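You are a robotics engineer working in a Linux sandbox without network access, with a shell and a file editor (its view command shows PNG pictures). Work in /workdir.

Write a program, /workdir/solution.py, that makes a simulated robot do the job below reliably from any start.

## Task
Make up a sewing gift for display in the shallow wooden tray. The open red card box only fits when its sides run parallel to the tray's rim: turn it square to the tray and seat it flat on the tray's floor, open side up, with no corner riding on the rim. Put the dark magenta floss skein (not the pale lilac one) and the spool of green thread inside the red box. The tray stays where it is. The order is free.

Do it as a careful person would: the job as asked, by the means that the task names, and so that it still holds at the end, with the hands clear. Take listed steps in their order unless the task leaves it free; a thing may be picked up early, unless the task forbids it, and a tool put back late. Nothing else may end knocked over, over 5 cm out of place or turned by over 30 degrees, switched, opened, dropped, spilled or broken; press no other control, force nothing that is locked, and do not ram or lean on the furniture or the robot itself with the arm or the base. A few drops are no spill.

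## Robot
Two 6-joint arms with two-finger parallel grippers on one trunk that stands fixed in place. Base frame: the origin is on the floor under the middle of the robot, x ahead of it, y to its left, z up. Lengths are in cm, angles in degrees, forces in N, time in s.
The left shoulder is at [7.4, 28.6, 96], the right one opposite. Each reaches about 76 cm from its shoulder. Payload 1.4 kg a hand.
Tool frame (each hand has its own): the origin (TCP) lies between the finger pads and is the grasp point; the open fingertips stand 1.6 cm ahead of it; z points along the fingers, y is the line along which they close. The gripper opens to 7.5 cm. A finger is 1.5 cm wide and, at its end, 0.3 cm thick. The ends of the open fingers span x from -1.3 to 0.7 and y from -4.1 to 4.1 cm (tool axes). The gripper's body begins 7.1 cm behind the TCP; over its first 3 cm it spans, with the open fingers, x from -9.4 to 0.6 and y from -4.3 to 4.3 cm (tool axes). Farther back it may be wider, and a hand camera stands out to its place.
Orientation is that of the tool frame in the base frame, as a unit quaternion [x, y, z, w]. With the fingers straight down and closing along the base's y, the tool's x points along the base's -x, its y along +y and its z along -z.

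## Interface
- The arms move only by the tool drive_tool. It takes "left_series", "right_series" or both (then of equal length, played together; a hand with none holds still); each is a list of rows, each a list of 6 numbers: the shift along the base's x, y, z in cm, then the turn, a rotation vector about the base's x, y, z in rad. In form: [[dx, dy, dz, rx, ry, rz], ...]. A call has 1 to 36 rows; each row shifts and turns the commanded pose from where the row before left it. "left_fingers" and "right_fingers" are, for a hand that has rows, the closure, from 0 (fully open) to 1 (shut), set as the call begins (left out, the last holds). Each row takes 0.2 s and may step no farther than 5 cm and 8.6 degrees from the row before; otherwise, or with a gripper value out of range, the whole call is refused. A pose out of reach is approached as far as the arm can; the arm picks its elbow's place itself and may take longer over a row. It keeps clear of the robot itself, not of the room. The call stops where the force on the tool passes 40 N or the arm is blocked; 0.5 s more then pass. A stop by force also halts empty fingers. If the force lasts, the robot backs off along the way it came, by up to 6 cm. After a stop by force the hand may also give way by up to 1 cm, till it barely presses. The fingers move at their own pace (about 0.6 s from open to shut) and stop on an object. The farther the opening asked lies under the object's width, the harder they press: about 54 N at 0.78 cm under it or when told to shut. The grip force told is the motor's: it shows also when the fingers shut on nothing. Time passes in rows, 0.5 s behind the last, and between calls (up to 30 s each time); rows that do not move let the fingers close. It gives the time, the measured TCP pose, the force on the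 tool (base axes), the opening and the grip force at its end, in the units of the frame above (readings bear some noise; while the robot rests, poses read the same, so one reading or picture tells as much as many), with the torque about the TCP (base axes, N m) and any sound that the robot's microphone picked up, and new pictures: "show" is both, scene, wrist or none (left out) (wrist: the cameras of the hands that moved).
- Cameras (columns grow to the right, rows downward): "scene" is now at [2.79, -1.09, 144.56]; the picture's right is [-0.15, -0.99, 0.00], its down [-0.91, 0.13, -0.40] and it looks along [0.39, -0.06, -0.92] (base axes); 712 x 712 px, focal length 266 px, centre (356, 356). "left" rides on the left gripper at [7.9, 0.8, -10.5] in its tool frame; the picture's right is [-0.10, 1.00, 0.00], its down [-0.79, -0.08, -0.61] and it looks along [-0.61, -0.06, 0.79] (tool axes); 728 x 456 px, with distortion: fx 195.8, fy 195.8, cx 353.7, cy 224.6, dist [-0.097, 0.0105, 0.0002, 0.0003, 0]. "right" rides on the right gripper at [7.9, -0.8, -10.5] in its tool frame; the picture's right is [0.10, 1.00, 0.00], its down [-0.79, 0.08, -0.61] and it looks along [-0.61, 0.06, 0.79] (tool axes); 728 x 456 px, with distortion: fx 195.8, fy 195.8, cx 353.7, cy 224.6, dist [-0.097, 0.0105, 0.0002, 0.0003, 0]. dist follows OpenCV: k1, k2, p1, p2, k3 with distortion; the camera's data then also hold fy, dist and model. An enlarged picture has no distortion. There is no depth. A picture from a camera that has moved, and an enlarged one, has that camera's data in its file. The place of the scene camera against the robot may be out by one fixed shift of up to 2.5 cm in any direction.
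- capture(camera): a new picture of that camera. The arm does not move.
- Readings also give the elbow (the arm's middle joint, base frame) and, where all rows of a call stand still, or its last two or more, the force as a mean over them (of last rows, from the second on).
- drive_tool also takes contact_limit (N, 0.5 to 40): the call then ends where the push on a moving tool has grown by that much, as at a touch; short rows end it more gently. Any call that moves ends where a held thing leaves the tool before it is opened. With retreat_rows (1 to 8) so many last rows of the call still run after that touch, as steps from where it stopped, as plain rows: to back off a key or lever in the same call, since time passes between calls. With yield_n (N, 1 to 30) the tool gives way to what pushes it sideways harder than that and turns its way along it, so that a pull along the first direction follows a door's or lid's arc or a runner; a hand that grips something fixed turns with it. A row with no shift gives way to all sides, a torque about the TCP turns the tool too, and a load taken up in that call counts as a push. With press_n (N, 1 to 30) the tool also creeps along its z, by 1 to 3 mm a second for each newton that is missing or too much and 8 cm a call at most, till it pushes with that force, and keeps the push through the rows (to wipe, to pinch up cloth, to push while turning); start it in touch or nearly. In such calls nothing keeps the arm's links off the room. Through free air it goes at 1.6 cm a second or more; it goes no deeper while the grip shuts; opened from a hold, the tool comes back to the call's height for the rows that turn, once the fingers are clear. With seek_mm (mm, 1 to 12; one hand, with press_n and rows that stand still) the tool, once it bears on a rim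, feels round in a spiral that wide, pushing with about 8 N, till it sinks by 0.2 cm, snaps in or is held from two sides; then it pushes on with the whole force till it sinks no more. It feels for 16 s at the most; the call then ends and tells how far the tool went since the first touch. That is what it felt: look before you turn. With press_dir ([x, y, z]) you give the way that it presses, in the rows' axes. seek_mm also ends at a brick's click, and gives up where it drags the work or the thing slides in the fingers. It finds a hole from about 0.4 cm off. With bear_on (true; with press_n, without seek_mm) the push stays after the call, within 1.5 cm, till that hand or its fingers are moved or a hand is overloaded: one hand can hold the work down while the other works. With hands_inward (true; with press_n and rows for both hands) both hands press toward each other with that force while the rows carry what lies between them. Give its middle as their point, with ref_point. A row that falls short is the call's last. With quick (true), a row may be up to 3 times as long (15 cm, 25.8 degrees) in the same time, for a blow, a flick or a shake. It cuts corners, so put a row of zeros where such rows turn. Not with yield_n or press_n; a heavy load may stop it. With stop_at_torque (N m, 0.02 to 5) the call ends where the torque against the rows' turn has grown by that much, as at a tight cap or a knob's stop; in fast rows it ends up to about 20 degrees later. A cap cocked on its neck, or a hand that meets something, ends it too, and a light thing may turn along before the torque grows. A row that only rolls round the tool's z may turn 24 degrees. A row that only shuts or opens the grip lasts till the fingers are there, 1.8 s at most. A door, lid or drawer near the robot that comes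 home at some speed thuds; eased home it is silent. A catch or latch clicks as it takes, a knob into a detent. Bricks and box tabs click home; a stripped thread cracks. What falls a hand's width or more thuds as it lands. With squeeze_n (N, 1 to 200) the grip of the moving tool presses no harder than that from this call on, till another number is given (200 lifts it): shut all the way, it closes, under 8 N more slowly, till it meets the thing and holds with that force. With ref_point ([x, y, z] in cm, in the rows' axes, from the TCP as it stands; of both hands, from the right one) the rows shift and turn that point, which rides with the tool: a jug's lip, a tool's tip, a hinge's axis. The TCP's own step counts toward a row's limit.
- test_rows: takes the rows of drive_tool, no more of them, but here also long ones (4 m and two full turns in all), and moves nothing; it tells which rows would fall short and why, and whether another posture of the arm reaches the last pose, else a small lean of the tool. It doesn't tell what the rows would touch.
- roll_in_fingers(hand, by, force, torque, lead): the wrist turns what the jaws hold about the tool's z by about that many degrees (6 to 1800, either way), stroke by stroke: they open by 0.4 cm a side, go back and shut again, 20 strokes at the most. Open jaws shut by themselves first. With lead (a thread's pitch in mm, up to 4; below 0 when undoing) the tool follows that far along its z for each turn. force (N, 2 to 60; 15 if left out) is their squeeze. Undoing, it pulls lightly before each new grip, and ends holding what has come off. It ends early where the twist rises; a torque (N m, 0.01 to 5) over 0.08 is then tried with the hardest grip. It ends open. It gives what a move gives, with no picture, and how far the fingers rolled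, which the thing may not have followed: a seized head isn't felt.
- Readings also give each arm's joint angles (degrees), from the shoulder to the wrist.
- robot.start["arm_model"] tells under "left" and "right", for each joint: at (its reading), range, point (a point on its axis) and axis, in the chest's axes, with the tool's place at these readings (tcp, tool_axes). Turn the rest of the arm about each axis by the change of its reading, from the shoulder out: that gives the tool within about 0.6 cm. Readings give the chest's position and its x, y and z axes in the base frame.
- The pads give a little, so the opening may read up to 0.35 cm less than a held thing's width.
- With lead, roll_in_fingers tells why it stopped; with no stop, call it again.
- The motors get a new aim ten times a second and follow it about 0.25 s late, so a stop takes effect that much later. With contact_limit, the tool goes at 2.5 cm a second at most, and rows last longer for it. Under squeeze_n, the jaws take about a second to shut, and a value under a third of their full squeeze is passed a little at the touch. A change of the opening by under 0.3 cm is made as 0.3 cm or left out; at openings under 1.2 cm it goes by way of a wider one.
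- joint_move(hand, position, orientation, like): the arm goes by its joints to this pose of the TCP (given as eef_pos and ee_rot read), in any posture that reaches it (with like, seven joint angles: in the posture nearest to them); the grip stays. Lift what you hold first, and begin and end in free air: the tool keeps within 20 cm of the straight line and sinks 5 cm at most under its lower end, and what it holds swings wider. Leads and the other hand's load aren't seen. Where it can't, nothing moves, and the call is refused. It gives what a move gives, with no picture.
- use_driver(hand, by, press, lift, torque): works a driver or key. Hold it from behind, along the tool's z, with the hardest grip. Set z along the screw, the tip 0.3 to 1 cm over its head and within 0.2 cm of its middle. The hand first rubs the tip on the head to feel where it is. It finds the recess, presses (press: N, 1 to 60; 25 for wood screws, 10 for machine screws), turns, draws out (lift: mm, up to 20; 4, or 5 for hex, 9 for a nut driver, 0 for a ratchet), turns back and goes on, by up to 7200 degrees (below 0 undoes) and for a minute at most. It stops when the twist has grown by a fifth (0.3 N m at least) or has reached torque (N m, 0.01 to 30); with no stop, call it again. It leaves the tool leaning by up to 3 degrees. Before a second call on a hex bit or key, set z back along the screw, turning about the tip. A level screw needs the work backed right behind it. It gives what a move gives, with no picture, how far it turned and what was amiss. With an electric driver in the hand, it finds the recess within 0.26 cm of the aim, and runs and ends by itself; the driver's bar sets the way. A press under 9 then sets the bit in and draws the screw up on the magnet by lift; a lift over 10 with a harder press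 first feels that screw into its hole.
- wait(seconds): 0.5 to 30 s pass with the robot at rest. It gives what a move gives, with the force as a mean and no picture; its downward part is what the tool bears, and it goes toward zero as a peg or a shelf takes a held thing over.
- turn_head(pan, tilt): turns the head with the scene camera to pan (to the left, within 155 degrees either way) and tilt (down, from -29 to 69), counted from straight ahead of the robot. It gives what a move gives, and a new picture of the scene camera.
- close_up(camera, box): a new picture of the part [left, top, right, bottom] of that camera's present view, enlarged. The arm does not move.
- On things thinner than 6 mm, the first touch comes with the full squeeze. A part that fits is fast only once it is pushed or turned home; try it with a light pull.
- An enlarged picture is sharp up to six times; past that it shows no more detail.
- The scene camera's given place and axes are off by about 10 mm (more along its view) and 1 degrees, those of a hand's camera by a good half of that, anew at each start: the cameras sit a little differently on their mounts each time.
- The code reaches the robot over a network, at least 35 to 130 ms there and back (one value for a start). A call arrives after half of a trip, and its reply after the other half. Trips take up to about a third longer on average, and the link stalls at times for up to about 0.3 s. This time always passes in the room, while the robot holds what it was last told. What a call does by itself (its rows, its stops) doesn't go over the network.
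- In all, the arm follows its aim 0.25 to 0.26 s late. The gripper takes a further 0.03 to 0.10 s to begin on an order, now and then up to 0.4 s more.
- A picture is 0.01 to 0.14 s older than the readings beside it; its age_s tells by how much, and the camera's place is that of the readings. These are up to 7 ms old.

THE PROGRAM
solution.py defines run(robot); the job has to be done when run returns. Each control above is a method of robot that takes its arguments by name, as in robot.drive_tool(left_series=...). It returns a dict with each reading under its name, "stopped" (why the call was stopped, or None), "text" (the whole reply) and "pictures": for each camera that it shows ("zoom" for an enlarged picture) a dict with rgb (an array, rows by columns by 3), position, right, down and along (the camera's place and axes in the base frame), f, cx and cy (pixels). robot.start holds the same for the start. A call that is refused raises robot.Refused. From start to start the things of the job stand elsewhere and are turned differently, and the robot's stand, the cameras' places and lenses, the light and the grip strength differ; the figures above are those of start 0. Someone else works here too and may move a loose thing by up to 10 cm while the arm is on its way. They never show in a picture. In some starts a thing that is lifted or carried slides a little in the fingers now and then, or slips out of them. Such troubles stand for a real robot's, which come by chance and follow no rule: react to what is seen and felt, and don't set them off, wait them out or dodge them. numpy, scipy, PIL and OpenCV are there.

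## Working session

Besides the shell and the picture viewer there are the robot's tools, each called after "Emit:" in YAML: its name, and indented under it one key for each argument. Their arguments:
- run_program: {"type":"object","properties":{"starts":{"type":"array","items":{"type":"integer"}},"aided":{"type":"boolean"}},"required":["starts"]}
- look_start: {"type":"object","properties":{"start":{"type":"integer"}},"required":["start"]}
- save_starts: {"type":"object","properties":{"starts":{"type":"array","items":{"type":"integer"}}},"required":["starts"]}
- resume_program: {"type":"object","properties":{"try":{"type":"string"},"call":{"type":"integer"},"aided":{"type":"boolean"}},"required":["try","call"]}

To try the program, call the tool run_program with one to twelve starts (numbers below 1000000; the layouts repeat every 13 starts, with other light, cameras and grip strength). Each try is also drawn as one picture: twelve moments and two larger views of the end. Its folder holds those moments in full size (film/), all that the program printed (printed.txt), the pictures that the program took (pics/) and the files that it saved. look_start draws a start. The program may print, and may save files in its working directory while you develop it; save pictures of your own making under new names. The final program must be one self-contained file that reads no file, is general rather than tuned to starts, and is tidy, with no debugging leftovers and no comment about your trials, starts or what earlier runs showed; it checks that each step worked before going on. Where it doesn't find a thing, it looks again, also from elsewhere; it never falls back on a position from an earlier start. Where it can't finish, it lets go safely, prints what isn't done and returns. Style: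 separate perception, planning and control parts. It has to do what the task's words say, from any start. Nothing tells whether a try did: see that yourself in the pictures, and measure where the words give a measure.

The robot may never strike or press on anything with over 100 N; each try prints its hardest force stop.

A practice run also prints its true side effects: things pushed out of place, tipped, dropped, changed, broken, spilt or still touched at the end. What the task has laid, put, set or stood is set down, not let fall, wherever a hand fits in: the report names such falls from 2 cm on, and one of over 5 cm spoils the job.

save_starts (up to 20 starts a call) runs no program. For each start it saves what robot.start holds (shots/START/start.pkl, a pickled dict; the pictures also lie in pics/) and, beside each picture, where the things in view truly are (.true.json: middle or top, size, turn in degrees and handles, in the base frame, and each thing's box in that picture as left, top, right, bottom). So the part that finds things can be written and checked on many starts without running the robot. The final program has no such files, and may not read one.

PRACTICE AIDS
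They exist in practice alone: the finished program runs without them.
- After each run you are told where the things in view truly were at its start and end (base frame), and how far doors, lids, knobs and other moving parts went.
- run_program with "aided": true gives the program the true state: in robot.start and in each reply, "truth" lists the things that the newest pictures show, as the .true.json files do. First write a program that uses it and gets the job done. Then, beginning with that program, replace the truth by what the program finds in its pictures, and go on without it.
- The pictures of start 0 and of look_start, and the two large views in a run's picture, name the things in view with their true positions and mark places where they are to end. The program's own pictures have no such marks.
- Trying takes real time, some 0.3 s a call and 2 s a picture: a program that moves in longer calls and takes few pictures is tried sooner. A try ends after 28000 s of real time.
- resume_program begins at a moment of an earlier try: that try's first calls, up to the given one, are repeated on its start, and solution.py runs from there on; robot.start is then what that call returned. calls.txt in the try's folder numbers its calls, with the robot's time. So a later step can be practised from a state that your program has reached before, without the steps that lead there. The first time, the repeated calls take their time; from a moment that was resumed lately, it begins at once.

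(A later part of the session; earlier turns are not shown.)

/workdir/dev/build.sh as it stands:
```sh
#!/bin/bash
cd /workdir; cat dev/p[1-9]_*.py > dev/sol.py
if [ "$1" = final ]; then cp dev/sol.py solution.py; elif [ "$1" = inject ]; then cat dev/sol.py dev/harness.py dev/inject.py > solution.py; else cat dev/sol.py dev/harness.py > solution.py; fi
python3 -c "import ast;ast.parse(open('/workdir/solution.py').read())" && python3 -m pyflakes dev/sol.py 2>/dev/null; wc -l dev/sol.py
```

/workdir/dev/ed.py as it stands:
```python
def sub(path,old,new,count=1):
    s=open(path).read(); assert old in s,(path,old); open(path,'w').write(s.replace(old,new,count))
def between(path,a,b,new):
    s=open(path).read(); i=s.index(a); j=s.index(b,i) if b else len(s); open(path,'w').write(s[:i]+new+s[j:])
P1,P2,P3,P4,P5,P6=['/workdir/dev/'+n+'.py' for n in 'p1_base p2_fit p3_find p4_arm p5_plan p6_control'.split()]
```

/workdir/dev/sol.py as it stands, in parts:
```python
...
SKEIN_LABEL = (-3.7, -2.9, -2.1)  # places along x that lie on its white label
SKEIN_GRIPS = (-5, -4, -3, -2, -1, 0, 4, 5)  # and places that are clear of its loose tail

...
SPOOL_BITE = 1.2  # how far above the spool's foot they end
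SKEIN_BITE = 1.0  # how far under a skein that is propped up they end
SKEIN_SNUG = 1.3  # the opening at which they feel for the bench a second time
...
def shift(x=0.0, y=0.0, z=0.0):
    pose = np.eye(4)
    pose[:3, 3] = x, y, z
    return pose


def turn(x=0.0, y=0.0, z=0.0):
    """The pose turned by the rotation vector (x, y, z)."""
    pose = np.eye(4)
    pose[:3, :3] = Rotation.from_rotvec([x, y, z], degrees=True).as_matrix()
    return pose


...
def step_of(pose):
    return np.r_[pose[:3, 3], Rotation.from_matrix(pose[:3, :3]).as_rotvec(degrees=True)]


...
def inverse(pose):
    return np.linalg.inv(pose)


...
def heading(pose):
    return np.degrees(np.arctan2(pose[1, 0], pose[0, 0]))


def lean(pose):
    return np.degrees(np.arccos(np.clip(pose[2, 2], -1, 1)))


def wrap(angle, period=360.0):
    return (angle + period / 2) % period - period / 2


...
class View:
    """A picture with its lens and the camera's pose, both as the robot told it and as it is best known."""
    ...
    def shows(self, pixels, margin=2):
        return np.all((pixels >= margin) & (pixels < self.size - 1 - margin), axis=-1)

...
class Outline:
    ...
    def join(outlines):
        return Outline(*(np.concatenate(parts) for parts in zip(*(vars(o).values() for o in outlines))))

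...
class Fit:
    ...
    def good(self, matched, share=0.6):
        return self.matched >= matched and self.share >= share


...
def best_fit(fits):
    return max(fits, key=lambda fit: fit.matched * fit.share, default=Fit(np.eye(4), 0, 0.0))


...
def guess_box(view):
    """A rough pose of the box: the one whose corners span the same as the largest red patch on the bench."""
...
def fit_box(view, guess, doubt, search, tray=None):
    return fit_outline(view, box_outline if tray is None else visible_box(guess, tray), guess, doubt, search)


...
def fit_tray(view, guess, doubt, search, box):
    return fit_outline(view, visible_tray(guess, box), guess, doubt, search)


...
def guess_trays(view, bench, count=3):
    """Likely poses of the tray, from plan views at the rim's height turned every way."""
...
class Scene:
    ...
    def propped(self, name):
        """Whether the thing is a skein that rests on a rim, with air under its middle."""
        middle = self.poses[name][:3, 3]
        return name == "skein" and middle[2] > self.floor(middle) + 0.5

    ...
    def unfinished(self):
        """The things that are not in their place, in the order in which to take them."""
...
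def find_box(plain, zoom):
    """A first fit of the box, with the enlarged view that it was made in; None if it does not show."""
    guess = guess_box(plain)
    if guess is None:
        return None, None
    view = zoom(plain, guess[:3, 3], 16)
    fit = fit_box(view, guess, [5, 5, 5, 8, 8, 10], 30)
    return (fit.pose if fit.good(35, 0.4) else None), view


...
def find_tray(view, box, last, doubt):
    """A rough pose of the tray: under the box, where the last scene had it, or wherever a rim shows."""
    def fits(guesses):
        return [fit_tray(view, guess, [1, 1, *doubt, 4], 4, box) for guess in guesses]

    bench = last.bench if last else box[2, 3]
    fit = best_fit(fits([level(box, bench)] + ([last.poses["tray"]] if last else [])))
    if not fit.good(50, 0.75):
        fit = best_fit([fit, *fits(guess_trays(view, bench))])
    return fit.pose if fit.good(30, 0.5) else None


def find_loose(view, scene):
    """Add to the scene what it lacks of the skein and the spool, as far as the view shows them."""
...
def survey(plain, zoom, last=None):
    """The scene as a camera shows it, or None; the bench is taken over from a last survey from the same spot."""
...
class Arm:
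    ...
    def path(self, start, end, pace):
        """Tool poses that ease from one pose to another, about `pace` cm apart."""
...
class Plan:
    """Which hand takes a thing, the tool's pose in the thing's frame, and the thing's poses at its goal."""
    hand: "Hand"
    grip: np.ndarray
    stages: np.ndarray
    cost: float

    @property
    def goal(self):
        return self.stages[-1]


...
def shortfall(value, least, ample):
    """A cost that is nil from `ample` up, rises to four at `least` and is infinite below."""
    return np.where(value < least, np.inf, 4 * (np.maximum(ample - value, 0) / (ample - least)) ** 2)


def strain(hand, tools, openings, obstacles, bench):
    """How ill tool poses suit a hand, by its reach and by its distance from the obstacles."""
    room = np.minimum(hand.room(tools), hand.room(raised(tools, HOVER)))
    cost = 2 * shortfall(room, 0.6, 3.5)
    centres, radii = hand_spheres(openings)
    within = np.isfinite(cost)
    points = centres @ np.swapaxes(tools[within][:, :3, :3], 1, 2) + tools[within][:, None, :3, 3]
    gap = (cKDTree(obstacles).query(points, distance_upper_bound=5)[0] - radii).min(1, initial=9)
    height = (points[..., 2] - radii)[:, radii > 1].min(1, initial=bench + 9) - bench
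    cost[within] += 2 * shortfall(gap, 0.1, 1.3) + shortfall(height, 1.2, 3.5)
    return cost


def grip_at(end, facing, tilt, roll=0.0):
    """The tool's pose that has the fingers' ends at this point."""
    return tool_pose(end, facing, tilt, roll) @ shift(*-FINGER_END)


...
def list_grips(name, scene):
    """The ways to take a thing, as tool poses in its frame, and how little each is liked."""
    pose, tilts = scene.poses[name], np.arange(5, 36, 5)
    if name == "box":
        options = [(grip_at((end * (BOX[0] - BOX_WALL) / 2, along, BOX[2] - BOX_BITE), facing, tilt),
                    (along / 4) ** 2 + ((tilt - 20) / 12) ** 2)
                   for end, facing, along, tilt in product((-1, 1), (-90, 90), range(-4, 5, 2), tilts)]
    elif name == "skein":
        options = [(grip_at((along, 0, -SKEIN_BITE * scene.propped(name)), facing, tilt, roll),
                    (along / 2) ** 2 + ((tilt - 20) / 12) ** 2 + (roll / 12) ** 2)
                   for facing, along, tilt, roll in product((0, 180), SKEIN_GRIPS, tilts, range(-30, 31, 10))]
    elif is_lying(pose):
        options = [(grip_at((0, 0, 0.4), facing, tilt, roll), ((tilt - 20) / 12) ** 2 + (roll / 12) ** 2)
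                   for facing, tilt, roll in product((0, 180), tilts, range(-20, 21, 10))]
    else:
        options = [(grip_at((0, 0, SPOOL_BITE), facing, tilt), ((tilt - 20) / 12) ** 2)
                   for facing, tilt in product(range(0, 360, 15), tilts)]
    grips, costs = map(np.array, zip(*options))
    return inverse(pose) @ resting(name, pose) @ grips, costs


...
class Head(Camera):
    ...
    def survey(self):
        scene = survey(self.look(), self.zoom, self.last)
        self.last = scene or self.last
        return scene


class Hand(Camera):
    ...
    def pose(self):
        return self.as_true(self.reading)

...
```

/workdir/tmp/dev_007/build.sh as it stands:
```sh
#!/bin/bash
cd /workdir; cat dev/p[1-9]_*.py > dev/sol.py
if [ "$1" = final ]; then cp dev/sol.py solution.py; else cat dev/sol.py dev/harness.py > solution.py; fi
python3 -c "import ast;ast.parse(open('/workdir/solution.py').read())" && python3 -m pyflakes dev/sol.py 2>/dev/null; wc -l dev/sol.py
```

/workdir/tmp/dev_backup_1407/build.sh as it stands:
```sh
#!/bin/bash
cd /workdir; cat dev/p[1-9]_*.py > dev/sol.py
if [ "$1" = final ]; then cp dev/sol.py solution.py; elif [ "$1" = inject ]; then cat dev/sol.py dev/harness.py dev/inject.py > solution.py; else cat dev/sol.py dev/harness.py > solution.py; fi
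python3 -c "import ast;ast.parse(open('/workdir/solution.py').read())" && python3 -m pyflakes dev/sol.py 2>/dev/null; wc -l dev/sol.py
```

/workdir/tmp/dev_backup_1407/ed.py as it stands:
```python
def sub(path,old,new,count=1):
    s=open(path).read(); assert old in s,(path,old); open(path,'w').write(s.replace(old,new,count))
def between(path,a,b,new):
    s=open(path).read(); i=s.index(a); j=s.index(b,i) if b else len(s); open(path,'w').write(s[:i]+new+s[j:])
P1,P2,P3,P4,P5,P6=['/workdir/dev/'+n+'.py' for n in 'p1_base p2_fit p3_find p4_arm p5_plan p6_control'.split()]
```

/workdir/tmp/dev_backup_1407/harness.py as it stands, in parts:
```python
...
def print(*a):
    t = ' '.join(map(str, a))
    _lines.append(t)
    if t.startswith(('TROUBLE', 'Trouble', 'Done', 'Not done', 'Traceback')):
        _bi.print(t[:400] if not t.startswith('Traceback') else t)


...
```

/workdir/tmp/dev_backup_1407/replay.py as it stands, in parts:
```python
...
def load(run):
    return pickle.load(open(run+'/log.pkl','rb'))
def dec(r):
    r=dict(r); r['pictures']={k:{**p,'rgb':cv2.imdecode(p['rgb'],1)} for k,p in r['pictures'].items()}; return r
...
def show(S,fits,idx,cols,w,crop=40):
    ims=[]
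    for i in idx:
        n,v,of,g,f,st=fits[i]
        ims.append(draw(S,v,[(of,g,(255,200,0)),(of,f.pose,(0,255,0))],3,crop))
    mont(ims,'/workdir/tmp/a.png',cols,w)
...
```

View /workdir/tmp/a.png

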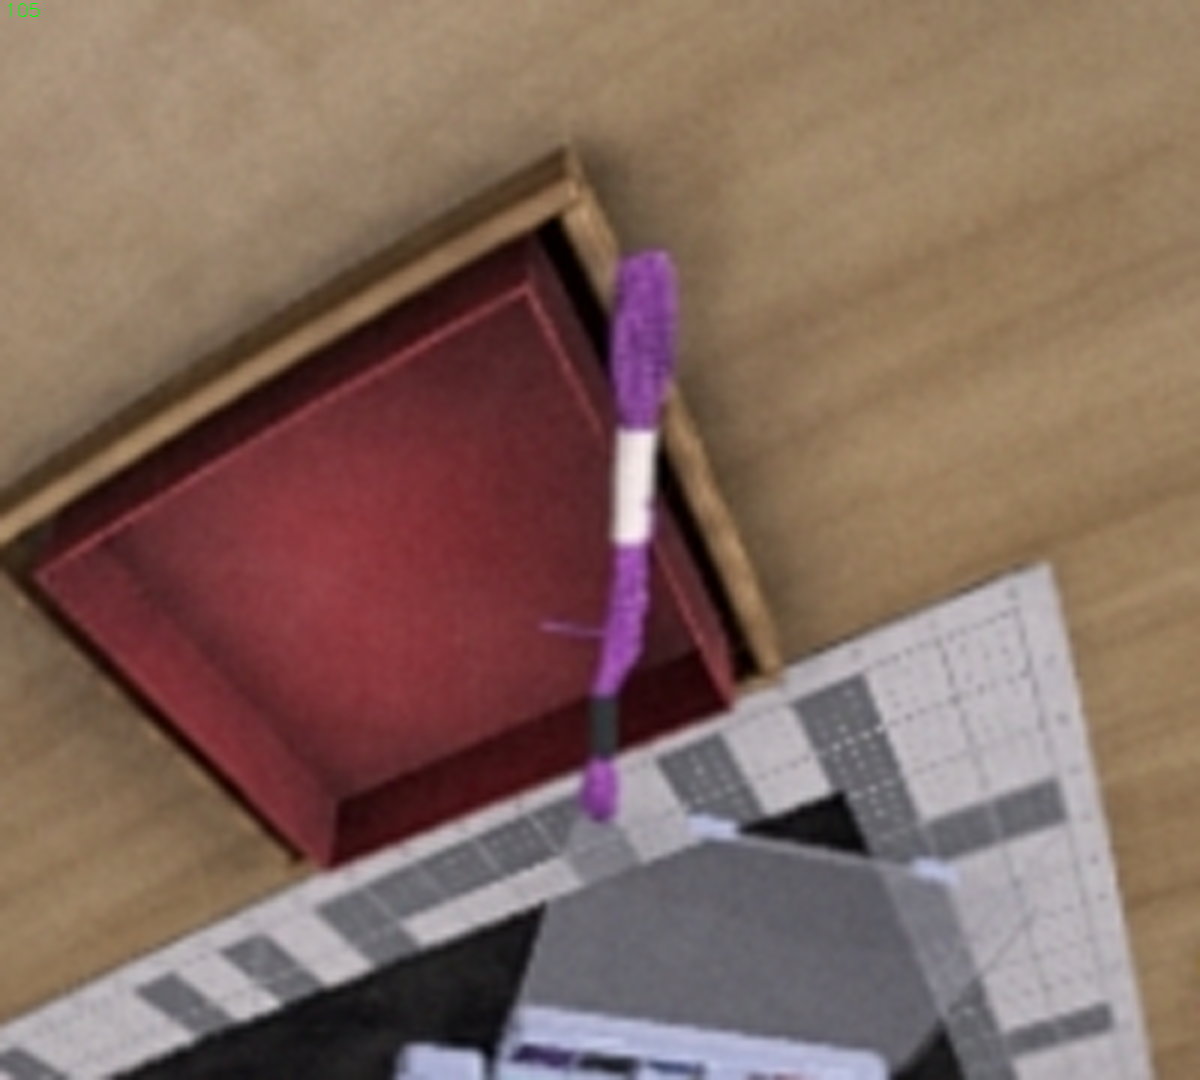

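```bash
cd /workdir && cp dev/sol.py tmp/sol_w2.py && PYTHONPATH=dev python3 - <<'E'
from ed import *
sub(P1,'SKEIN_GRIPS = (-5, -4, -3, -2, -1, 0, 4, 5)  #','SKEIN_GRIPS = (-6, -5, -4, -3, -2, -1, 0, 4, 5, 6)  #')
sub(P1,'SKEIN_BITE = 1.0  # how far under a skein that is propped up they end','SKEIN_BITES = (1.0, 0.5)  # how far under a skein that is propped up they may end')
sub(P5,'''        options = [(grip_at((along, 0, -SKEIN_BITE * scene.propped(name)), facing, tilt, roll),
                    (along / 2) ** 2 + ((tilt - 20) / 12) ** 2 + (roll / 12) ** 2)
                   for facing, along, tilt, roll in product((0, 180), SKEIN_GRIPS, tilts, range(-30, 31, 10))]
''','''        bites, rolls = SKEIN_BITES if scene.propped(name) else (0,), range(-30, 31, 10)
        options = [(grip_at((along, 0, -bite), facing, tilt, roll),
                    (along / 2) ** 2 + 5 * (bites[0] - bite) + ((tilt - 20) / 12) ** 2 + (roll / 12) ** 2)
                   for facing, along, bite, tilt, roll in product((0, 180), SKEIN_GRIPS, bites, tilts, rolls)]
''')
sub(P5,'cost[within] += 2 * shortfall(gap, 0.1, 1.3)','cost[within] += 4 * shortfall(gap, 0.1, 1.3)')
E
dev/build.sh; python3 dev/t34.py; cat dev/t27.py | head -20
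```

```text
1642 dev/sol.py
013_start66 l prop True cost  8.8 along +5 z -1.0 roll -10 gap box 1.07 tray 0.64  2.3s
013_start72 l prop True cost  1.5 along +0 z -1.0 roll  +0 gap box 4.58 tray 3.02  1.4s
014_start66 l prop True cost  1.4 along -1 z -1.0 roll  +0 gap box 1.17 tray 2.04  5.5s
014_start75 l prop True cost  3.7 along +0 z -1.0 roll -10 gap box 2.16 tray 0.63  1.5s
014_start76 l prop True cost  6.1 along -3 z -1.0 roll +20 gap box 1.30 tray 2.41  3.1s
014_start77 l prop True cost  1.3 along +0 z -1.0 roll  +0 gap box 6.38 tray 3.25  2.2s
014_start81 l prop True cost  8.6 along +4 z -1.0 roll -10 gap box 3.55 tray 1.96  1.0s
015_start82 l prop True cost 21.1 along +0 z -0.5 roll +30 gap box 0.72 tray 1.24  1.9s
015_start84 l prop True cost  0.6 along -0 z -1.0 roll  -0 gap box 1.97 tray 2.45  6.0s
015_start86 l prop True cost 12.4 along -5 z -1.0 roll -10 gap box 2.21 tray 0.67  1.9s
015_start87 l prop True cost  8.0 along +4 z -1.0 roll -20 gap box 3.64 tray 2.11  2.2s
017_start86 l prop True cost  9.1 along -5 z -1.0 roll  +0 gap box 2.50 tray 0.90  1.5s
017_start87 l prop True cost  8.0 along +4 z -1.0 roll -20 gap box 4.38 tray 2.65  1.6s
017_start89 l prop True cost  0.9 along +0 z -1.0 roll  -0 gap box 3.39 tray 1.84  1.1s
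017_start90 l prop True cost  8.6 along +4 z -1.0 roll +10 gap box 2.60 tray 2.51  2.0s
017_start92 l prop True cost  0.9 along -1 z -1.0 roll  -0 gap box 1.46 tray 2.53  5.9s
017_start93 l prop True cost  2.1 along +0 z -1.0 roll +10 gap box 1.93 tray 2.91  3.6s
018_start87 l prop True cost 14.6 along +4 z -0.5 roll -20 gap box 2.36 tray 1.60  1.7s
018_start90 r prop True cost  8.5 along -2 z -1.0 roll +30 gap box 1.24 tray 2.36  3.4s
018_start93 l prop True cost  1.6 along +0 z -1.0 roll  +0 gap box 1.51 tray 2.62  3.4s
018_start94 l prop True cost 11.2 along +4 z -1.0 roll -10 gap box 2.30 tray 0.71  1.0s
018_start95 l prop True cost 15.1 along +4 z -0.5 roll  -0 gap box 0.67 tray 2.24  1.0s
018_start96 l prop True cost 19.0 along +4 z -0.5 roll +30 gap box 0.70 tray 2.17  1.6s
018_start97 l prop True cost  0.6 along -0 z -1.0 roll  +0 gap box 1.35 tray 1.98  5.4s
018_start98 r prop True cost 13.0 along -3 z -1.0 roll +30 gap box 0.76 tray 1.89  2.7s
# bearings fits: variants of settle_box on logged pictures
import os; os.environ['OMP_NUM_THREADS']='1'
import sys,glob,pickle,numpy as np
sys.path.insert(0,'/workdir/dev')
from replay import dec
import sol as S
from multiprocessing import Pool
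np.set_printoptions(precision=2,suppress=True,linewidth=200)
def truth(L,n,name):
    for k in list(range(n,max(n-14,-1),-1))+list(range(n,0,-1))+[0]:
        for t in L[k][2].get('truth',[]):
            if t['name']==name and 'centre' in t:
                h={'floss tray':1.1,'red gift box':1.7}[name]
                return S.shift(*t['centre'])@S.turn(z=t['yaw'])@S.shift(z=-h)
def one(d):
    L=pickle.load(open(d+'/log.pkl','rb')); out=[]
    for n in range(2,len(L)):
        if L[n][0]=='close_up' and L[n][1]['camera']!='scene' and L[n-1][0]=='capture':
            plain=S.View(dec(L[n-1][2])['pictures'][L[n][1]['camera']]); z=S.View(dec(L[n][2])['pictures']['zoom'])
            box,tray=truth(L,n,'red gift box'),truth(L,n,'floss tray')
```

```bash
cd /workdir && PYTHONPATH=dev python3 - <<'E'
from ed import *
sub(P5,'hand: "Hand"','hand: object')
sub('/workdir/dev/t36.py','O=importlib.util.module_from_spec(sp);','O=importlib.util.module_from_spec(sp); sys.modules["old"]=O;')
sub('/workdir/dev/t36.py','Pool(4)','Pool(2)')
E
dev/build.sh; python3 dev/t36.py
```

```text
1642 dev/sol.py
76 70 4.0
011_start40 spool rr cost 0.8 1.6 t 2.3 DIFF grip [  0.  -1.   0. -23.  -9. -39.] goal [-3.  9.  0.  0.  0.  0.] room 12.1 5.3 -> 14.0 4.7
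011_start44 spool rr cost 0.0 0.0 t 0.7 DIFF grip [ 0. -0.  0. -0. -0. -0.] goal [-0.  0.  0.  0.  0. -0.] room 4.9 5.6 -> 4.9 5.4
011_start46 spool rr cost 0.0 0.0 t 1.6 DIFF grip [ 0.  0.  0.  0. -0. -0.] goal [ 0.  0.  0.  0. -0. -0.] room 3.4 5.0 -> 3.4 4.9
011_start47 spool rr cost 0.0 0.0 t 2.1 DIFF grip [-0. -0.  0.  0. -0.  0.] goal [0. 0. 0. 0. 0. 0.] room 6.4 5.3 -> 6.4 5.1
012_start57 spool ll cost 0.2 0.2 t 1.8 DIFF grip [ 0.  0.  0. -0. -0. -0.] goal [ 0. -0. -0. -0.  0. 15.] room 4.6 10.3 -> 4.6 11.1
012_start62 spool rr cost 0.2 0.2 t 1.5 DIFF grip [-0. -0. -0.  0.  0.  0.] goal [ 0.  0.  0. -0.  0.  0.] room 4.2 5.0 -> 4.2 4.8
```

```bash
cd /workdir && cat > dev/t37.py <<'E'
import os; os.environ['OMP_NUM_THREADS']='1'
import sys,pickle,numpy as np,inspect,copy
sys.path.insert(0,'/workdir/dev')
from replay import *
import sol as S
run,n=sys.argv[1],int(sys.argv[2]); L=load(run)
def zoomer(n):
    k=[n]
    def zoom(plain,point,reach):
        k[0]+=1; print(' zoom',k[0],L[k[0]][0],reach)
        if L[k[0]][0]!='close_up': return copy.copy(plain)
        v=S.View(dec(L[k[0]][2])['pictures']['zoom']); v.pose=plain.pose@S.inverse(plain.told)@v.told; return v
    return zoom
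def surv(n,last): return S.survey(S.View(dec(L[n][2])['pictures']['scene']),zoomer(n),last)
caps=[n for n,l in enumerate(L) if l[0]=='capture' and l[1]['camera']=='scene']
last=None
for c in caps:
    if c<n: last=surv(c,last) or last
orig=S.fit_outline; fits=[]
def fo(view,of,guess,doubt,search=None):
    f=orig(view,of,guess,doubt,search); st=[x.function for x in inspect.stack()[1:4]]
    fits.append((n,view,of,guess,f,st)); print(' fit',len(fits)-1,'<'.join(st),f.matched,round(f.share,2),S.step_of(guess),'->',S.step_of(f.pose)); return f
S.fit_outline=fo
print('----'); s=surv(n,last); print(s and {k:S.step_of(v) for k,v in s.poses.items()}, s and s.unfinished())
if len(sys.argv)>3: show(S,fits,[int(i) for i in sys.argv[3:]],2,650)
E
python3 dev/t37.py runs/018_start95 159 0 1 2 3 | sed -n '/----/,$p'; cp tmp/a.png tmp/a95.png; python3 dev/t37.py runs/018_start96 131 0 1 2 3| sed -n '/----/,$p'
```

```text
----
 zoom 160 close_up 16
 fit 0 fit_box<find_box<find_box_and_tray 80 0.57 [ 60.36   6.    76.52   4.01  -1.34 -58.49] -> [ 59.65   5.19  79.25   0.21  -0.21 -57.09]
 zoom 161 close_up 56
 fit 1 fit_tray<fits<find_tray 18 0.38 [ 59.65   5.19  76.35   0.     0.   -57.09] -> [ 59.37   5.27  76.35   0.01  -0.   -57.52]
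 fit 2 fit_tray<fits<find_tray 28 0.47 [54.4   3.49 76.35  0.    0.    1.2 ] -> [54.39  4.41 76.35 -0.    0.    4.48]
 fit 3 fit_tray<fits<find_tray 23 0.4 [ 29.69 -50.8   76.35   0.     0.    87.5 ] -> [ 29.57 -50.69  76.36  -0.01  -0.01  90.45]
 fit 4 fit_tray<fits<find_tray 12 0.27 [28.76 51.48 76.35  0.    0.   97.5 ] -> [28.67 51.7  76.35  0.    0.   96.93]
 fit 5 fit_tray<fits<find_tray 10 0.2 [ 33.24  53.34  76.35   0.     0.   177.5 ] -> [ 33.13  53.33  76.35  -0.01  -0.   179.8 ]
None None
----
 zoom 132 close_up 16
 fit 0 fit_box<find_box<find_box_and_tray 159 0.95 [52.58  4.42 76.65  0.73  2.26 71.27] -> [51.12  4.26 78.75  0.05 -0.03 71.85]
 zoom 133 close_up 56
 fit 1 fit_tray<fits<find_tray 28 0.36 [51.12  4.26 76.49  0.    0.   71.85] -> [51.28  4.77 76.49  0.   -0.   70.1 ]
 fit 2 fit_tray<fits<find_tray 20 0.34 [53.02  3.99 76.49  0.    0.   87.61] -> [52.8   4.01 76.49  0.    0.   89.84]
 fit 3 fit_tray<fits<find_tray 9 0.25 [30.47 52.07 76.49  0.    0.   90.  ] -> [30.39 52.26 76.49 -0.    0.   89.11]
 fit 4 fit_tray<fits<find_tray 35 0.29 [ 63.94 -50.68  76.49   0.     0.    95.  ] -> [ 64.25 -50.48  76.5   -0.02  -0.01  93.23]
 fit 5 fit_tray<fits<find_tray 33 0.28 [ 42.22  -9.33  76.49   0.     0.   172.5 ] -> [ 41.99  -9.54  76.49   0.01   0.   173.48]
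None None
```

View /workdir/tmp/a95.png

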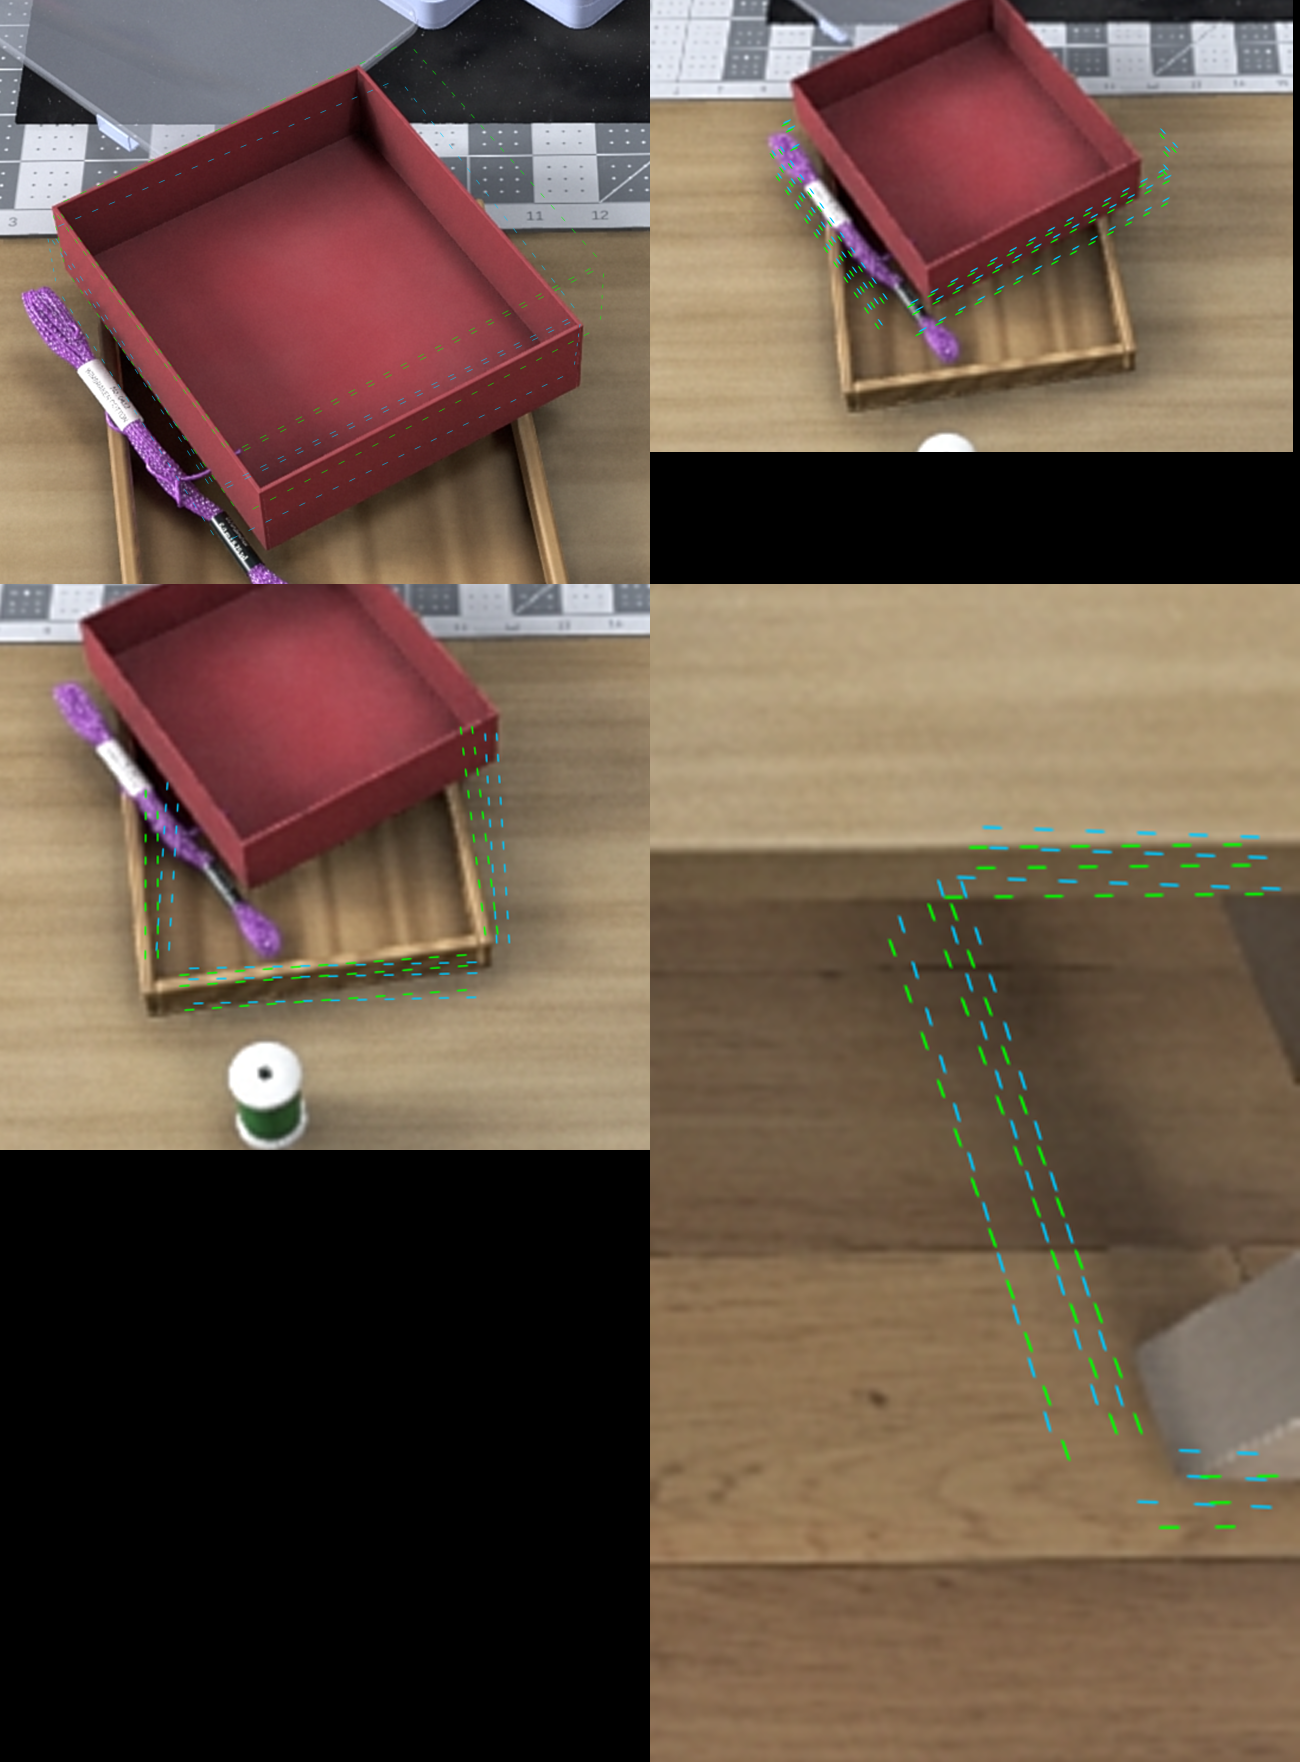

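View /workdir/tmp/a.png

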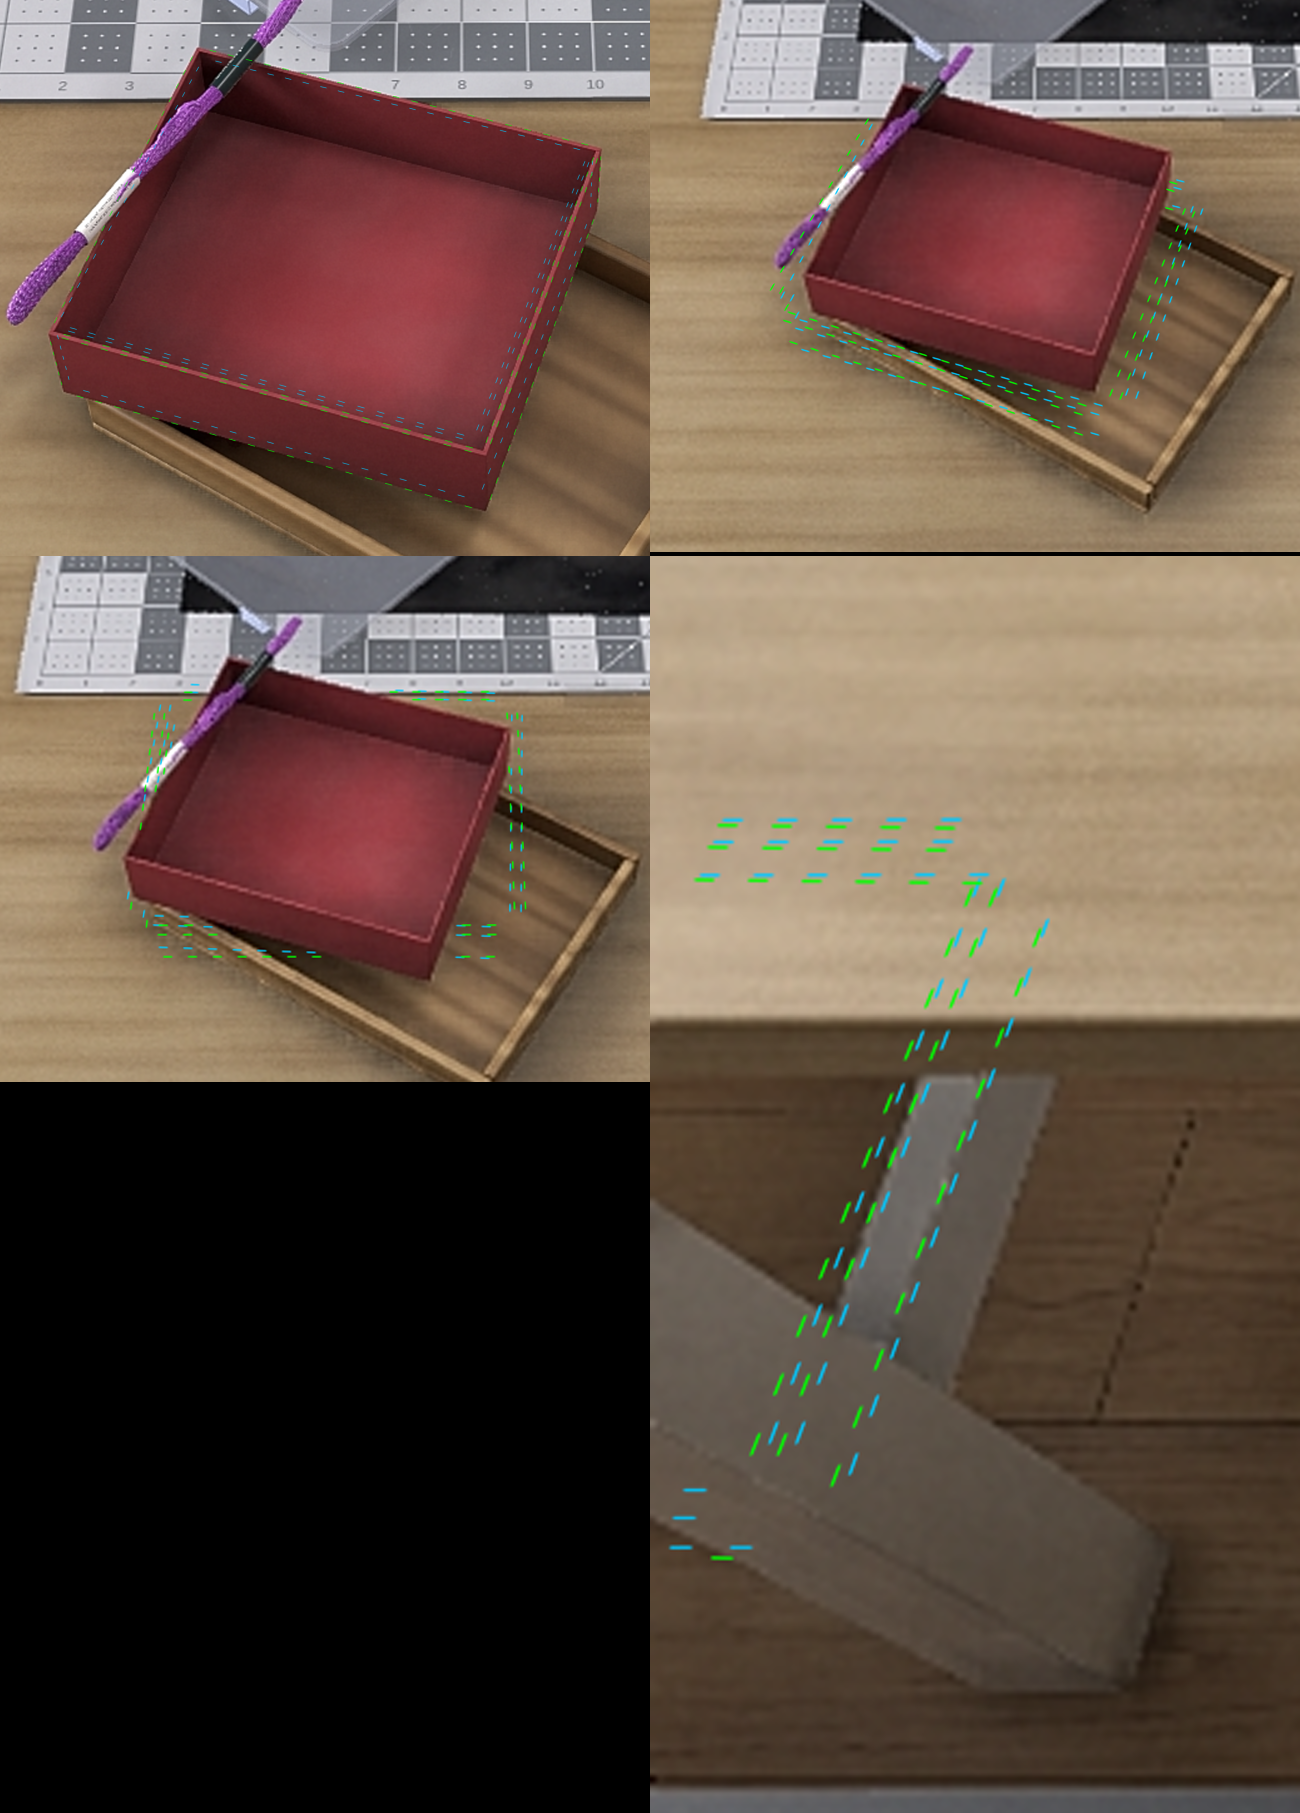

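```bash
cd /workdir && cp dev/sol.py tmp/sol_before.py && PYTHONPATH=dev python3 - <<'E'
from ed import *
sub(P3,'''    fit = fit_box(view, guess, [5, 5, 5, 8, 8, 10], 30)
    return (fit.pose if''','''    fit = best_fit([fit_box(view, guess @ turn(z=angle), [5, 5, 5, 8, 8, 10], 30) for angle in (0, 90)])
    return (fit.pose if''')
sub(P3,'''    if not fit.good(50, 0.75):
        fit = best_fit([fit, *fits(guess_trays(view, bench))])
''','''    if not fit.good(50, 0.75):
        fit = best_fit([fit, *fits(guess_trays(view, bench))])
    if last and not fit.good(40, 0.7):
        pushed = [last.poses["tray"] @ shift(x, y) for x, y in product((-4, 0, 4), repeat=2)]
        fit = best_fit([fit, *(fit_tray(view, guess, [2, 2, *doubt, 15], None, box) for guess in pushed)])
''')
sub(P3,'"""A rough pose of the tray: under the box, where the last scene had it, or wherever a rim shows."""','"""A rough pose of the tray: under the box, at or near its place in the last scene, or wherever a rim shows."""')
E
dev/build.sh; time python3 dev/t37.py runs/018_start95 159 | sed -n '/----/,$p';  python3 dev/t37.py runs/018_start96 131 | sed -n '/----/,$p'
```

```text
1645 dev/sol.py
----
 zoom 160 close_up 16
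 fit 0 fit_box<find_box<find_box_and_tray 80 0.57 [ 60.36   6.    76.52   4.01  -1.34 -58.49] -> [ 59.65   5.19  79.25   0.21  -0.21 -57.09]
 fit 1 fit_box<find_box<find_box_and_tray 159 0.96 [60.36  6.   76.52  1.83 -3.67 31.47] -> [58.84  5.66 78.61 -0.03  0.09 32.83]
 zoom 161 close_up 56
 fit 2 fit_tray<fits<find_tray 13 0.27 [58.84  5.66 76.35  0.    0.   32.83] -> [58.74  6.03 76.35  0.    0.   31.04]
 fit 3 fit_tray<fits<find_tray 28 0.46 [54.4   3.49 76.35  0.    0.    1.2 ] -> [54.38  4.42 76.35 -0.    0.    4.5 ]
 fit 4 fit_tray<fits<find_tray 23 0.4 [ 29.69 -50.8   76.35   0.     0.    87.5 ] -> [ 29.57 -50.69  76.36  -0.01  -0.01  90.45]
 fit 5 fit_tray<fits<find_tray 12 0.27 [28.76 51.48 76.35  0.    0.   97.5 ] -> [28.67 51.7  76.35  0.    0.   96.93]
 fit 6 fit_tray<fits<find_tray 10 0.2 [ 33.24  53.34  76.35   0.     0.   177.5 ] -> [ 33.13  53.33  76.35  -0.01  -0.   179.8 ]
 fit 7 fit_tray<<genexpr><find_tray 48 0.83 [50.48 -0.59 76.35  0.    0.    1.2 ] -> [54.73  4.93 76.34 -0.   -0.01  9.31]
 fit 8 fit_tray<<genexpr><find_tray 48 0.8 [50.4   3.41 76.35  0.    0.    1.2 ] -> [54.73  4.94 76.34  0.   -0.01  9.34]
 fit 9 fit_tray<<genexpr><find_tray 31 0.52 [50.31  7.41 76.35  0.    0.    1.2 ] -> [54.2   4.91 76.34  0.01  0.    9.63]
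 fit 10 fit_tray<<genexpr><find_tray 51 1.0 [54.48 -0.51 76.35  0.    0.    1.2 ] -> [54.64  5.51 76.33 -0.   -0.01  9.29]
 fit 11 fit_tray<<genexpr><find_tray 58 0.97 [54.4   3.49 76.35  0.    0.    1.2 ] -> [54.65  5.49 76.33  0.   -0.02  9.3 ]
 fit 12 fit_tray<<genexpr><find_tray 58 0.91 [54.31  7.49 76.35  0.    0.    1.2 ] -> [54.65  5.5  76.33  0.01 -0.02  9.32]
 fit 13 fit_tray<<genexpr><find_tray 22 0.44 [58.48 -0.42 76.35  0.    0.    1.2 ] -> [54.14  5.01 76.35 -0.   -0.01 -0.61]
 fit 14 fit_tray<<genexpr><find_tray 44 0.88 [58.4   3.58 76.35  0.    0.    1.2 ] -> [54.56  6.01 76.34 -0.   -0.02  9.28]
 fit 15 fit_tray<<genexpr><find_tray 51 0.88 [58.31  7.58 76.35  0.    0.    1.2 ] -> [54.56  6.03 76.34  0.   -0.02  9.35]
 zoom 162 capture 16
 fit 16 fit_tray<find_box_and_tray<survey 45 0.71 [54.65  5.49 76.33  0.   -0.02  9.3 ] -> [54.67  5.51 76.32  0.   -0.03  9.26]
 fit 17 fit_box<settle_box<find_box_and_tray 155 0.96 [58.84  5.66 78.61 -0.03  0.09 32.83] -> [58.84  5.66 78.61 -0.03  0.09 32.82]
 fit 18 fit_box<settle_box<find_box_and_tray 127 0.77 [60.51  5.85 76.62 -0.   -0.03 32.83] -> [59.39  5.79 77.84  0.28 -0.12 32.96]
 fit 19 fit_box<settle_box<find_box_and_tray 155 0.96 [58.84  5.66 78.61 -0.03  0.09 32.83] -> [58.84  5.66 78.61 -0.03  0.09 32.82]
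 fit 20 fit_box<settle_box<find_box_and_tray 155 0.96 [58.84  5.66 78.61 -0.03  0.09 32.82] -> [58.84  5.66 78.61 -0.03  0.1  32.82]
 fit 21 fit_spool<find_spool<find_loose 34 0.81 [38.59  5.69 76.35  0.    0.    0.  ] -> [39.25  5.77 76.33  0.02 -0.49  0.  ]
{'tray': array([54.67,  5.51, 76.35,  0.  ,  0.  ,  9.26]), 'box': array([58.84,  5.66, 78.61, -0.03,  0.1 , 32.82]), 'skein': array([  53.26,   11.21,   78.16,   16.1 ,    5.86, -139.23]), 'spool': array([39.25,  5.77, 76.33,  0.02, -0.49,  0.  ])} ['skein', 'box', 'spool']
----
 zoom 132 close_up 16
 fit 0 fit_box<find_box<find_box_and_tray 159 0.95 [52.58  4.42 76.65  0.73  2.26 71.27] -> [51.12  4.26 78.75  0.05 -0.03 71.85]
 fit 1 fit_box<find_box<find_box_and_tray 107 0.66 [ 52.58   4.42  76.65   2.82   1.44 161.25] -> [ 47.15   3.77  83.21  19.33  -6.05 162.44]
 zoom 133 close_up 56
 fit 2 fit_tray<fits<find_tray 28 0.36 [51.12  4.26 76.49  0.    0.   71.85] -> [51.28  4.77 76.49  0.   -0.   70.1 ]
 fit 3 fit_tray<fits<find_tray 20 0.34 [53.02  3.99 76.49  0.    0.   87.61] -> [52.8   4.01 76.49  0.    0.   89.84]
 fit 4 fit_tray<fits<find_tray 9 0.25 [30.47 52.07 76.49  0.    0.   90.  ] -> [30.39 52.26 76.49 -0.    0.   89.11]
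 fit 5 fit_tray<fits<find_tray 35 0.29 [ 63.94 -50.68  76.49   0.     0.    95.  ] -> [ 64.25 -50.48  76.5   -0.02  -0.01  93.23]
 fit 6 fit_tray<fits<find_tray 33 0.28 [ 42.22  -9.33  76.49   0.     0.   172.5 ] -> [ 41.99  -9.54  76.49   0.01   0.   173.48]
 fit 7 fit_tray<<genexpr><find_tray 14 0.3 [56.84 -0.18 76.49  0.    0.   87.61] -> [52.84  1.94 76.48  0.01  0.01 89.42]
 fit 8 fit_tray<<genexpr><find_tray 23 0.4 [52.85 -0.01 76.49  0.    0.   87.61] -> [52.81 -0.71 76.49  0.01  0.01 89.57]
 fit 9 fit_tray<<genexpr><find_tray 37 0.52 [48.85  0.16 76.49  0.    0.   87.61] -> [48.63 -0.23 76.49  0.    0.   62.5 ]
 fit 10 fit_tray<<genexpr><find_tray 7 0.17 [57.01  3.82 76.49  0.    0.   87.61] -> [52.82  4.33 76.48  0.    0.   89.66]
 fit 11 fit_tray<<genexpr><find_tray 21 0.36 [53.02  3.99 76.49  0.    0.   87.61] -> [52.81  3.89 76.49  0.01  0.01 89.72]
 fit 12 fit_tray<<genexpr><find_tray 39 0.64 [49.02  4.15 76.49  0.    0.   87.61] -> [49.53 -0.44 76.49  0.01 -0.01 57.92]
 fit 13 fit_tray<<genexpr><find_tray 6 0.11 [57.18  7.82 76.49  0.    0.   87.61] -> [52.82  8.   76.49  0.    0.   89.82]
 fit 14 fit_tray<<genexpr><find_tray 11 0.32 [53.18  7.98 76.49  0.    0.   87.61] -> [52.77  4.07 76.49  0.   -0.01 90.1 ]
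 fit 15 fit_tray<<genexpr><find_tray 23 0.29 [49.19  8.15 76.49  0.    0.   87.61] -> [50.94  6.62 76.49  0.    0.   79.31]
 zoom 134 capture 16
 fit 16 fit_tray<find_box_and_tray<survey 63 0.77 [49.53 -0.44 76.49  0.01 -0.01 57.92] -> [48.63  0.69 76.46 -0.01 -0.02 57.65]
 fit 17 fit_box<settle_box<find_box_and_tray 155 0.96 [51.12  4.26 78.75  0.05 -0.03 71.85] -> [51.11  4.26 78.75  0.05 -0.02 71.85]
 fit 18 fit_box<settle_box<find_box_and_tray 151 0.95 [52.59  4.4  76.77 -0.01 -0.02 71.85] -> [51.15  4.26 78.71  0.02 -0.09 71.86]
 fit 19 fit_box<settle_box<find_box_and_tray 155 0.96 [51.12  4.26 78.75  0.05 -0.03 71.85] -> [51.11  4.26 78.75  0.05 -0.02 71.85]
 fit 20 fit_box<settle_box<find_box_and_tray 155 0.96 [51.11  4.26 78.75  0.05 -0.02 71.85] -> [51.11  4.26 78.75  0.05 -0.02 71.85]
 fit 21 fit_spool<find_spool<find_loose 37 0.88 [ 35.96 -17.13  76.49   0.     0.     0.  ] -> [ 36.5  -17.46  76.47  -0.33  -0.32   0.  ]
{'tray': array([48.63,  0.69, 76.49,  0.  ,  0.  , 57.65]), 'box': array([51.11,  4.26, 78.75,  0.05, -0.02, 71.85]), 'skein': array([ 58.76,  11.31,  77.3 ,  -1.69,  -5.29, -35.34]), 'spool': array([ 36.5 , -17.46,  76.47,  -0.33,  -0.32,   0.  ])} ['box', 'skein', 'spool']
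real	0m18.091s
user	0m17.870s
sys	0m0.966s
```

```bash
cd /workdir && cat > dev/t38.py <<'E'
import os; os.environ['OMP_NUM_THREADS']='1'
import sys,glob,pickle,numpy as np
sys.path.insert(0,'/workdir/dev')
from replay import dec
import sol as S
from multiprocessing import Pool
np.set_printoptions(precision=2,suppress=True,linewidth=200)
def one(d):
    L=pickle.load(open(d+'/log.pkl','rb')); out=[]
    for n in range(2,len(L)):
        if L[n][0]=='close_up' and L[n-1][0]=='capture':
            cam=L[n][1]['camera']
            plain=S.View(dec(L[n-1][2])['pictures'][cam]); z=S.View(dec(L[n][2])['pictures']['zoom'])
            g=S.guess_box(plain)
            if g is None: out.append((d,n,cam,None)); continue
            f=[S.fit_box(z,g@S.turn(z=a),[5,5,5,8,8,10],30) for a in (0,90)]
            out.append((d,n,cam,[(x.matched,round(x.share,2),round(S.lean(x.pose)),round(S.wrap(S.heading(x.pose),180))) for x in f],[t['yaw'] for t in L[n-1][2].get('truth',[]) if t['name']=='red gift box']))
    return out
res=sum(Pool(2).map(one,sorted(glob.glob('runs/01[2345]_*'))),[])
r=[(x[3][1][0]*x[3][1][1]/max(x[3][0][0]*x[3][0][1],1),x) for x in res if x[3]]
print(len(res),len(r)); r.sort(key=lambda a:-a[0])
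for a in r[:14]: print(round(a[0],2),a[1])
E
time python3 dev/t38.py
```

```text
412 412
2.15 ('runs/014_start78', 208, 'scene', [(51, 0.46, 9, -90), (80, 0.63, 17, -3)], [-90.0, -90.0])
2.06 ('runs/014_start78', 155, 'scene', [(52, 0.47, 9, -90), (80, 0.63, 17, -3)], [-90.0, -90.0])
2.02 ('runs/014_start78', 172, 'scene', [(53, 0.47, 9, -90), (80, 0.63, 17, -3)], [-90.0, -90.0])
1.94 ('runs/014_start78', 136, 'scene', [(54, 0.48, 8, 89), (80, 0.63, 17, -3)], [-90.0, -90.0])
1.8 ('runs/014_start78', 112, 'scene', [(56, 0.5, 9, -90), (80, 0.63, 17, -3)], [-90.0, -90.0])
1.8 ('runs/014_start78', 190, 'scene', [(56, 0.5, 9, 89), (80, 0.63, 17, -3)], [-90.0, -90.0])
1.68 ('runs/015_start78', 128, 'scene', [(56, 0.5, 7, 89), (77, 0.61, 7, -1)], [-90.0, -90.0])
1.62 ('runs/015_start78', 159, 'scene', [(57, 0.51, 10, -90), (77, 0.61, 7, -1)], [-90.0, -90.0])
1.61 ('runs/012_start54', 72, 'scene', [(59, 0.53, 7, 90), (87, 0.58, 7, -1)], [90.0, 90.0])
1.4 ('runs/012_start52', 132, 'scene', [(63, 0.57, 8, 90), (80, 0.63, 16, 1)], [-90.0, -90.0])
1.34 ('runs/012_start57', 158, 'scene', [(64, 0.58, 8, 87), (79, 0.63, 4, -2)], [87.0, 87.0])
1.28 ('runs/012_start62', 127, 'scene', [(66, 0.59, 6, 89), (79, 0.63, 4, 0)], [-91.0, -91.0])
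1.26 ('runs/012_start62', 92, 'scene', [(69, 0.62, 6, 89), (83, 0.65, 16, -1)], [-91.0, -91.0])
1.25 ('runs/012_start52', 102, 'scene', [(67, 0.6, 9, 88), (80, 0.63, 16, 1)], [-90.0, -90.0])
real	2m42.817s
user	4m0.317s
sys	0m9.149s
```

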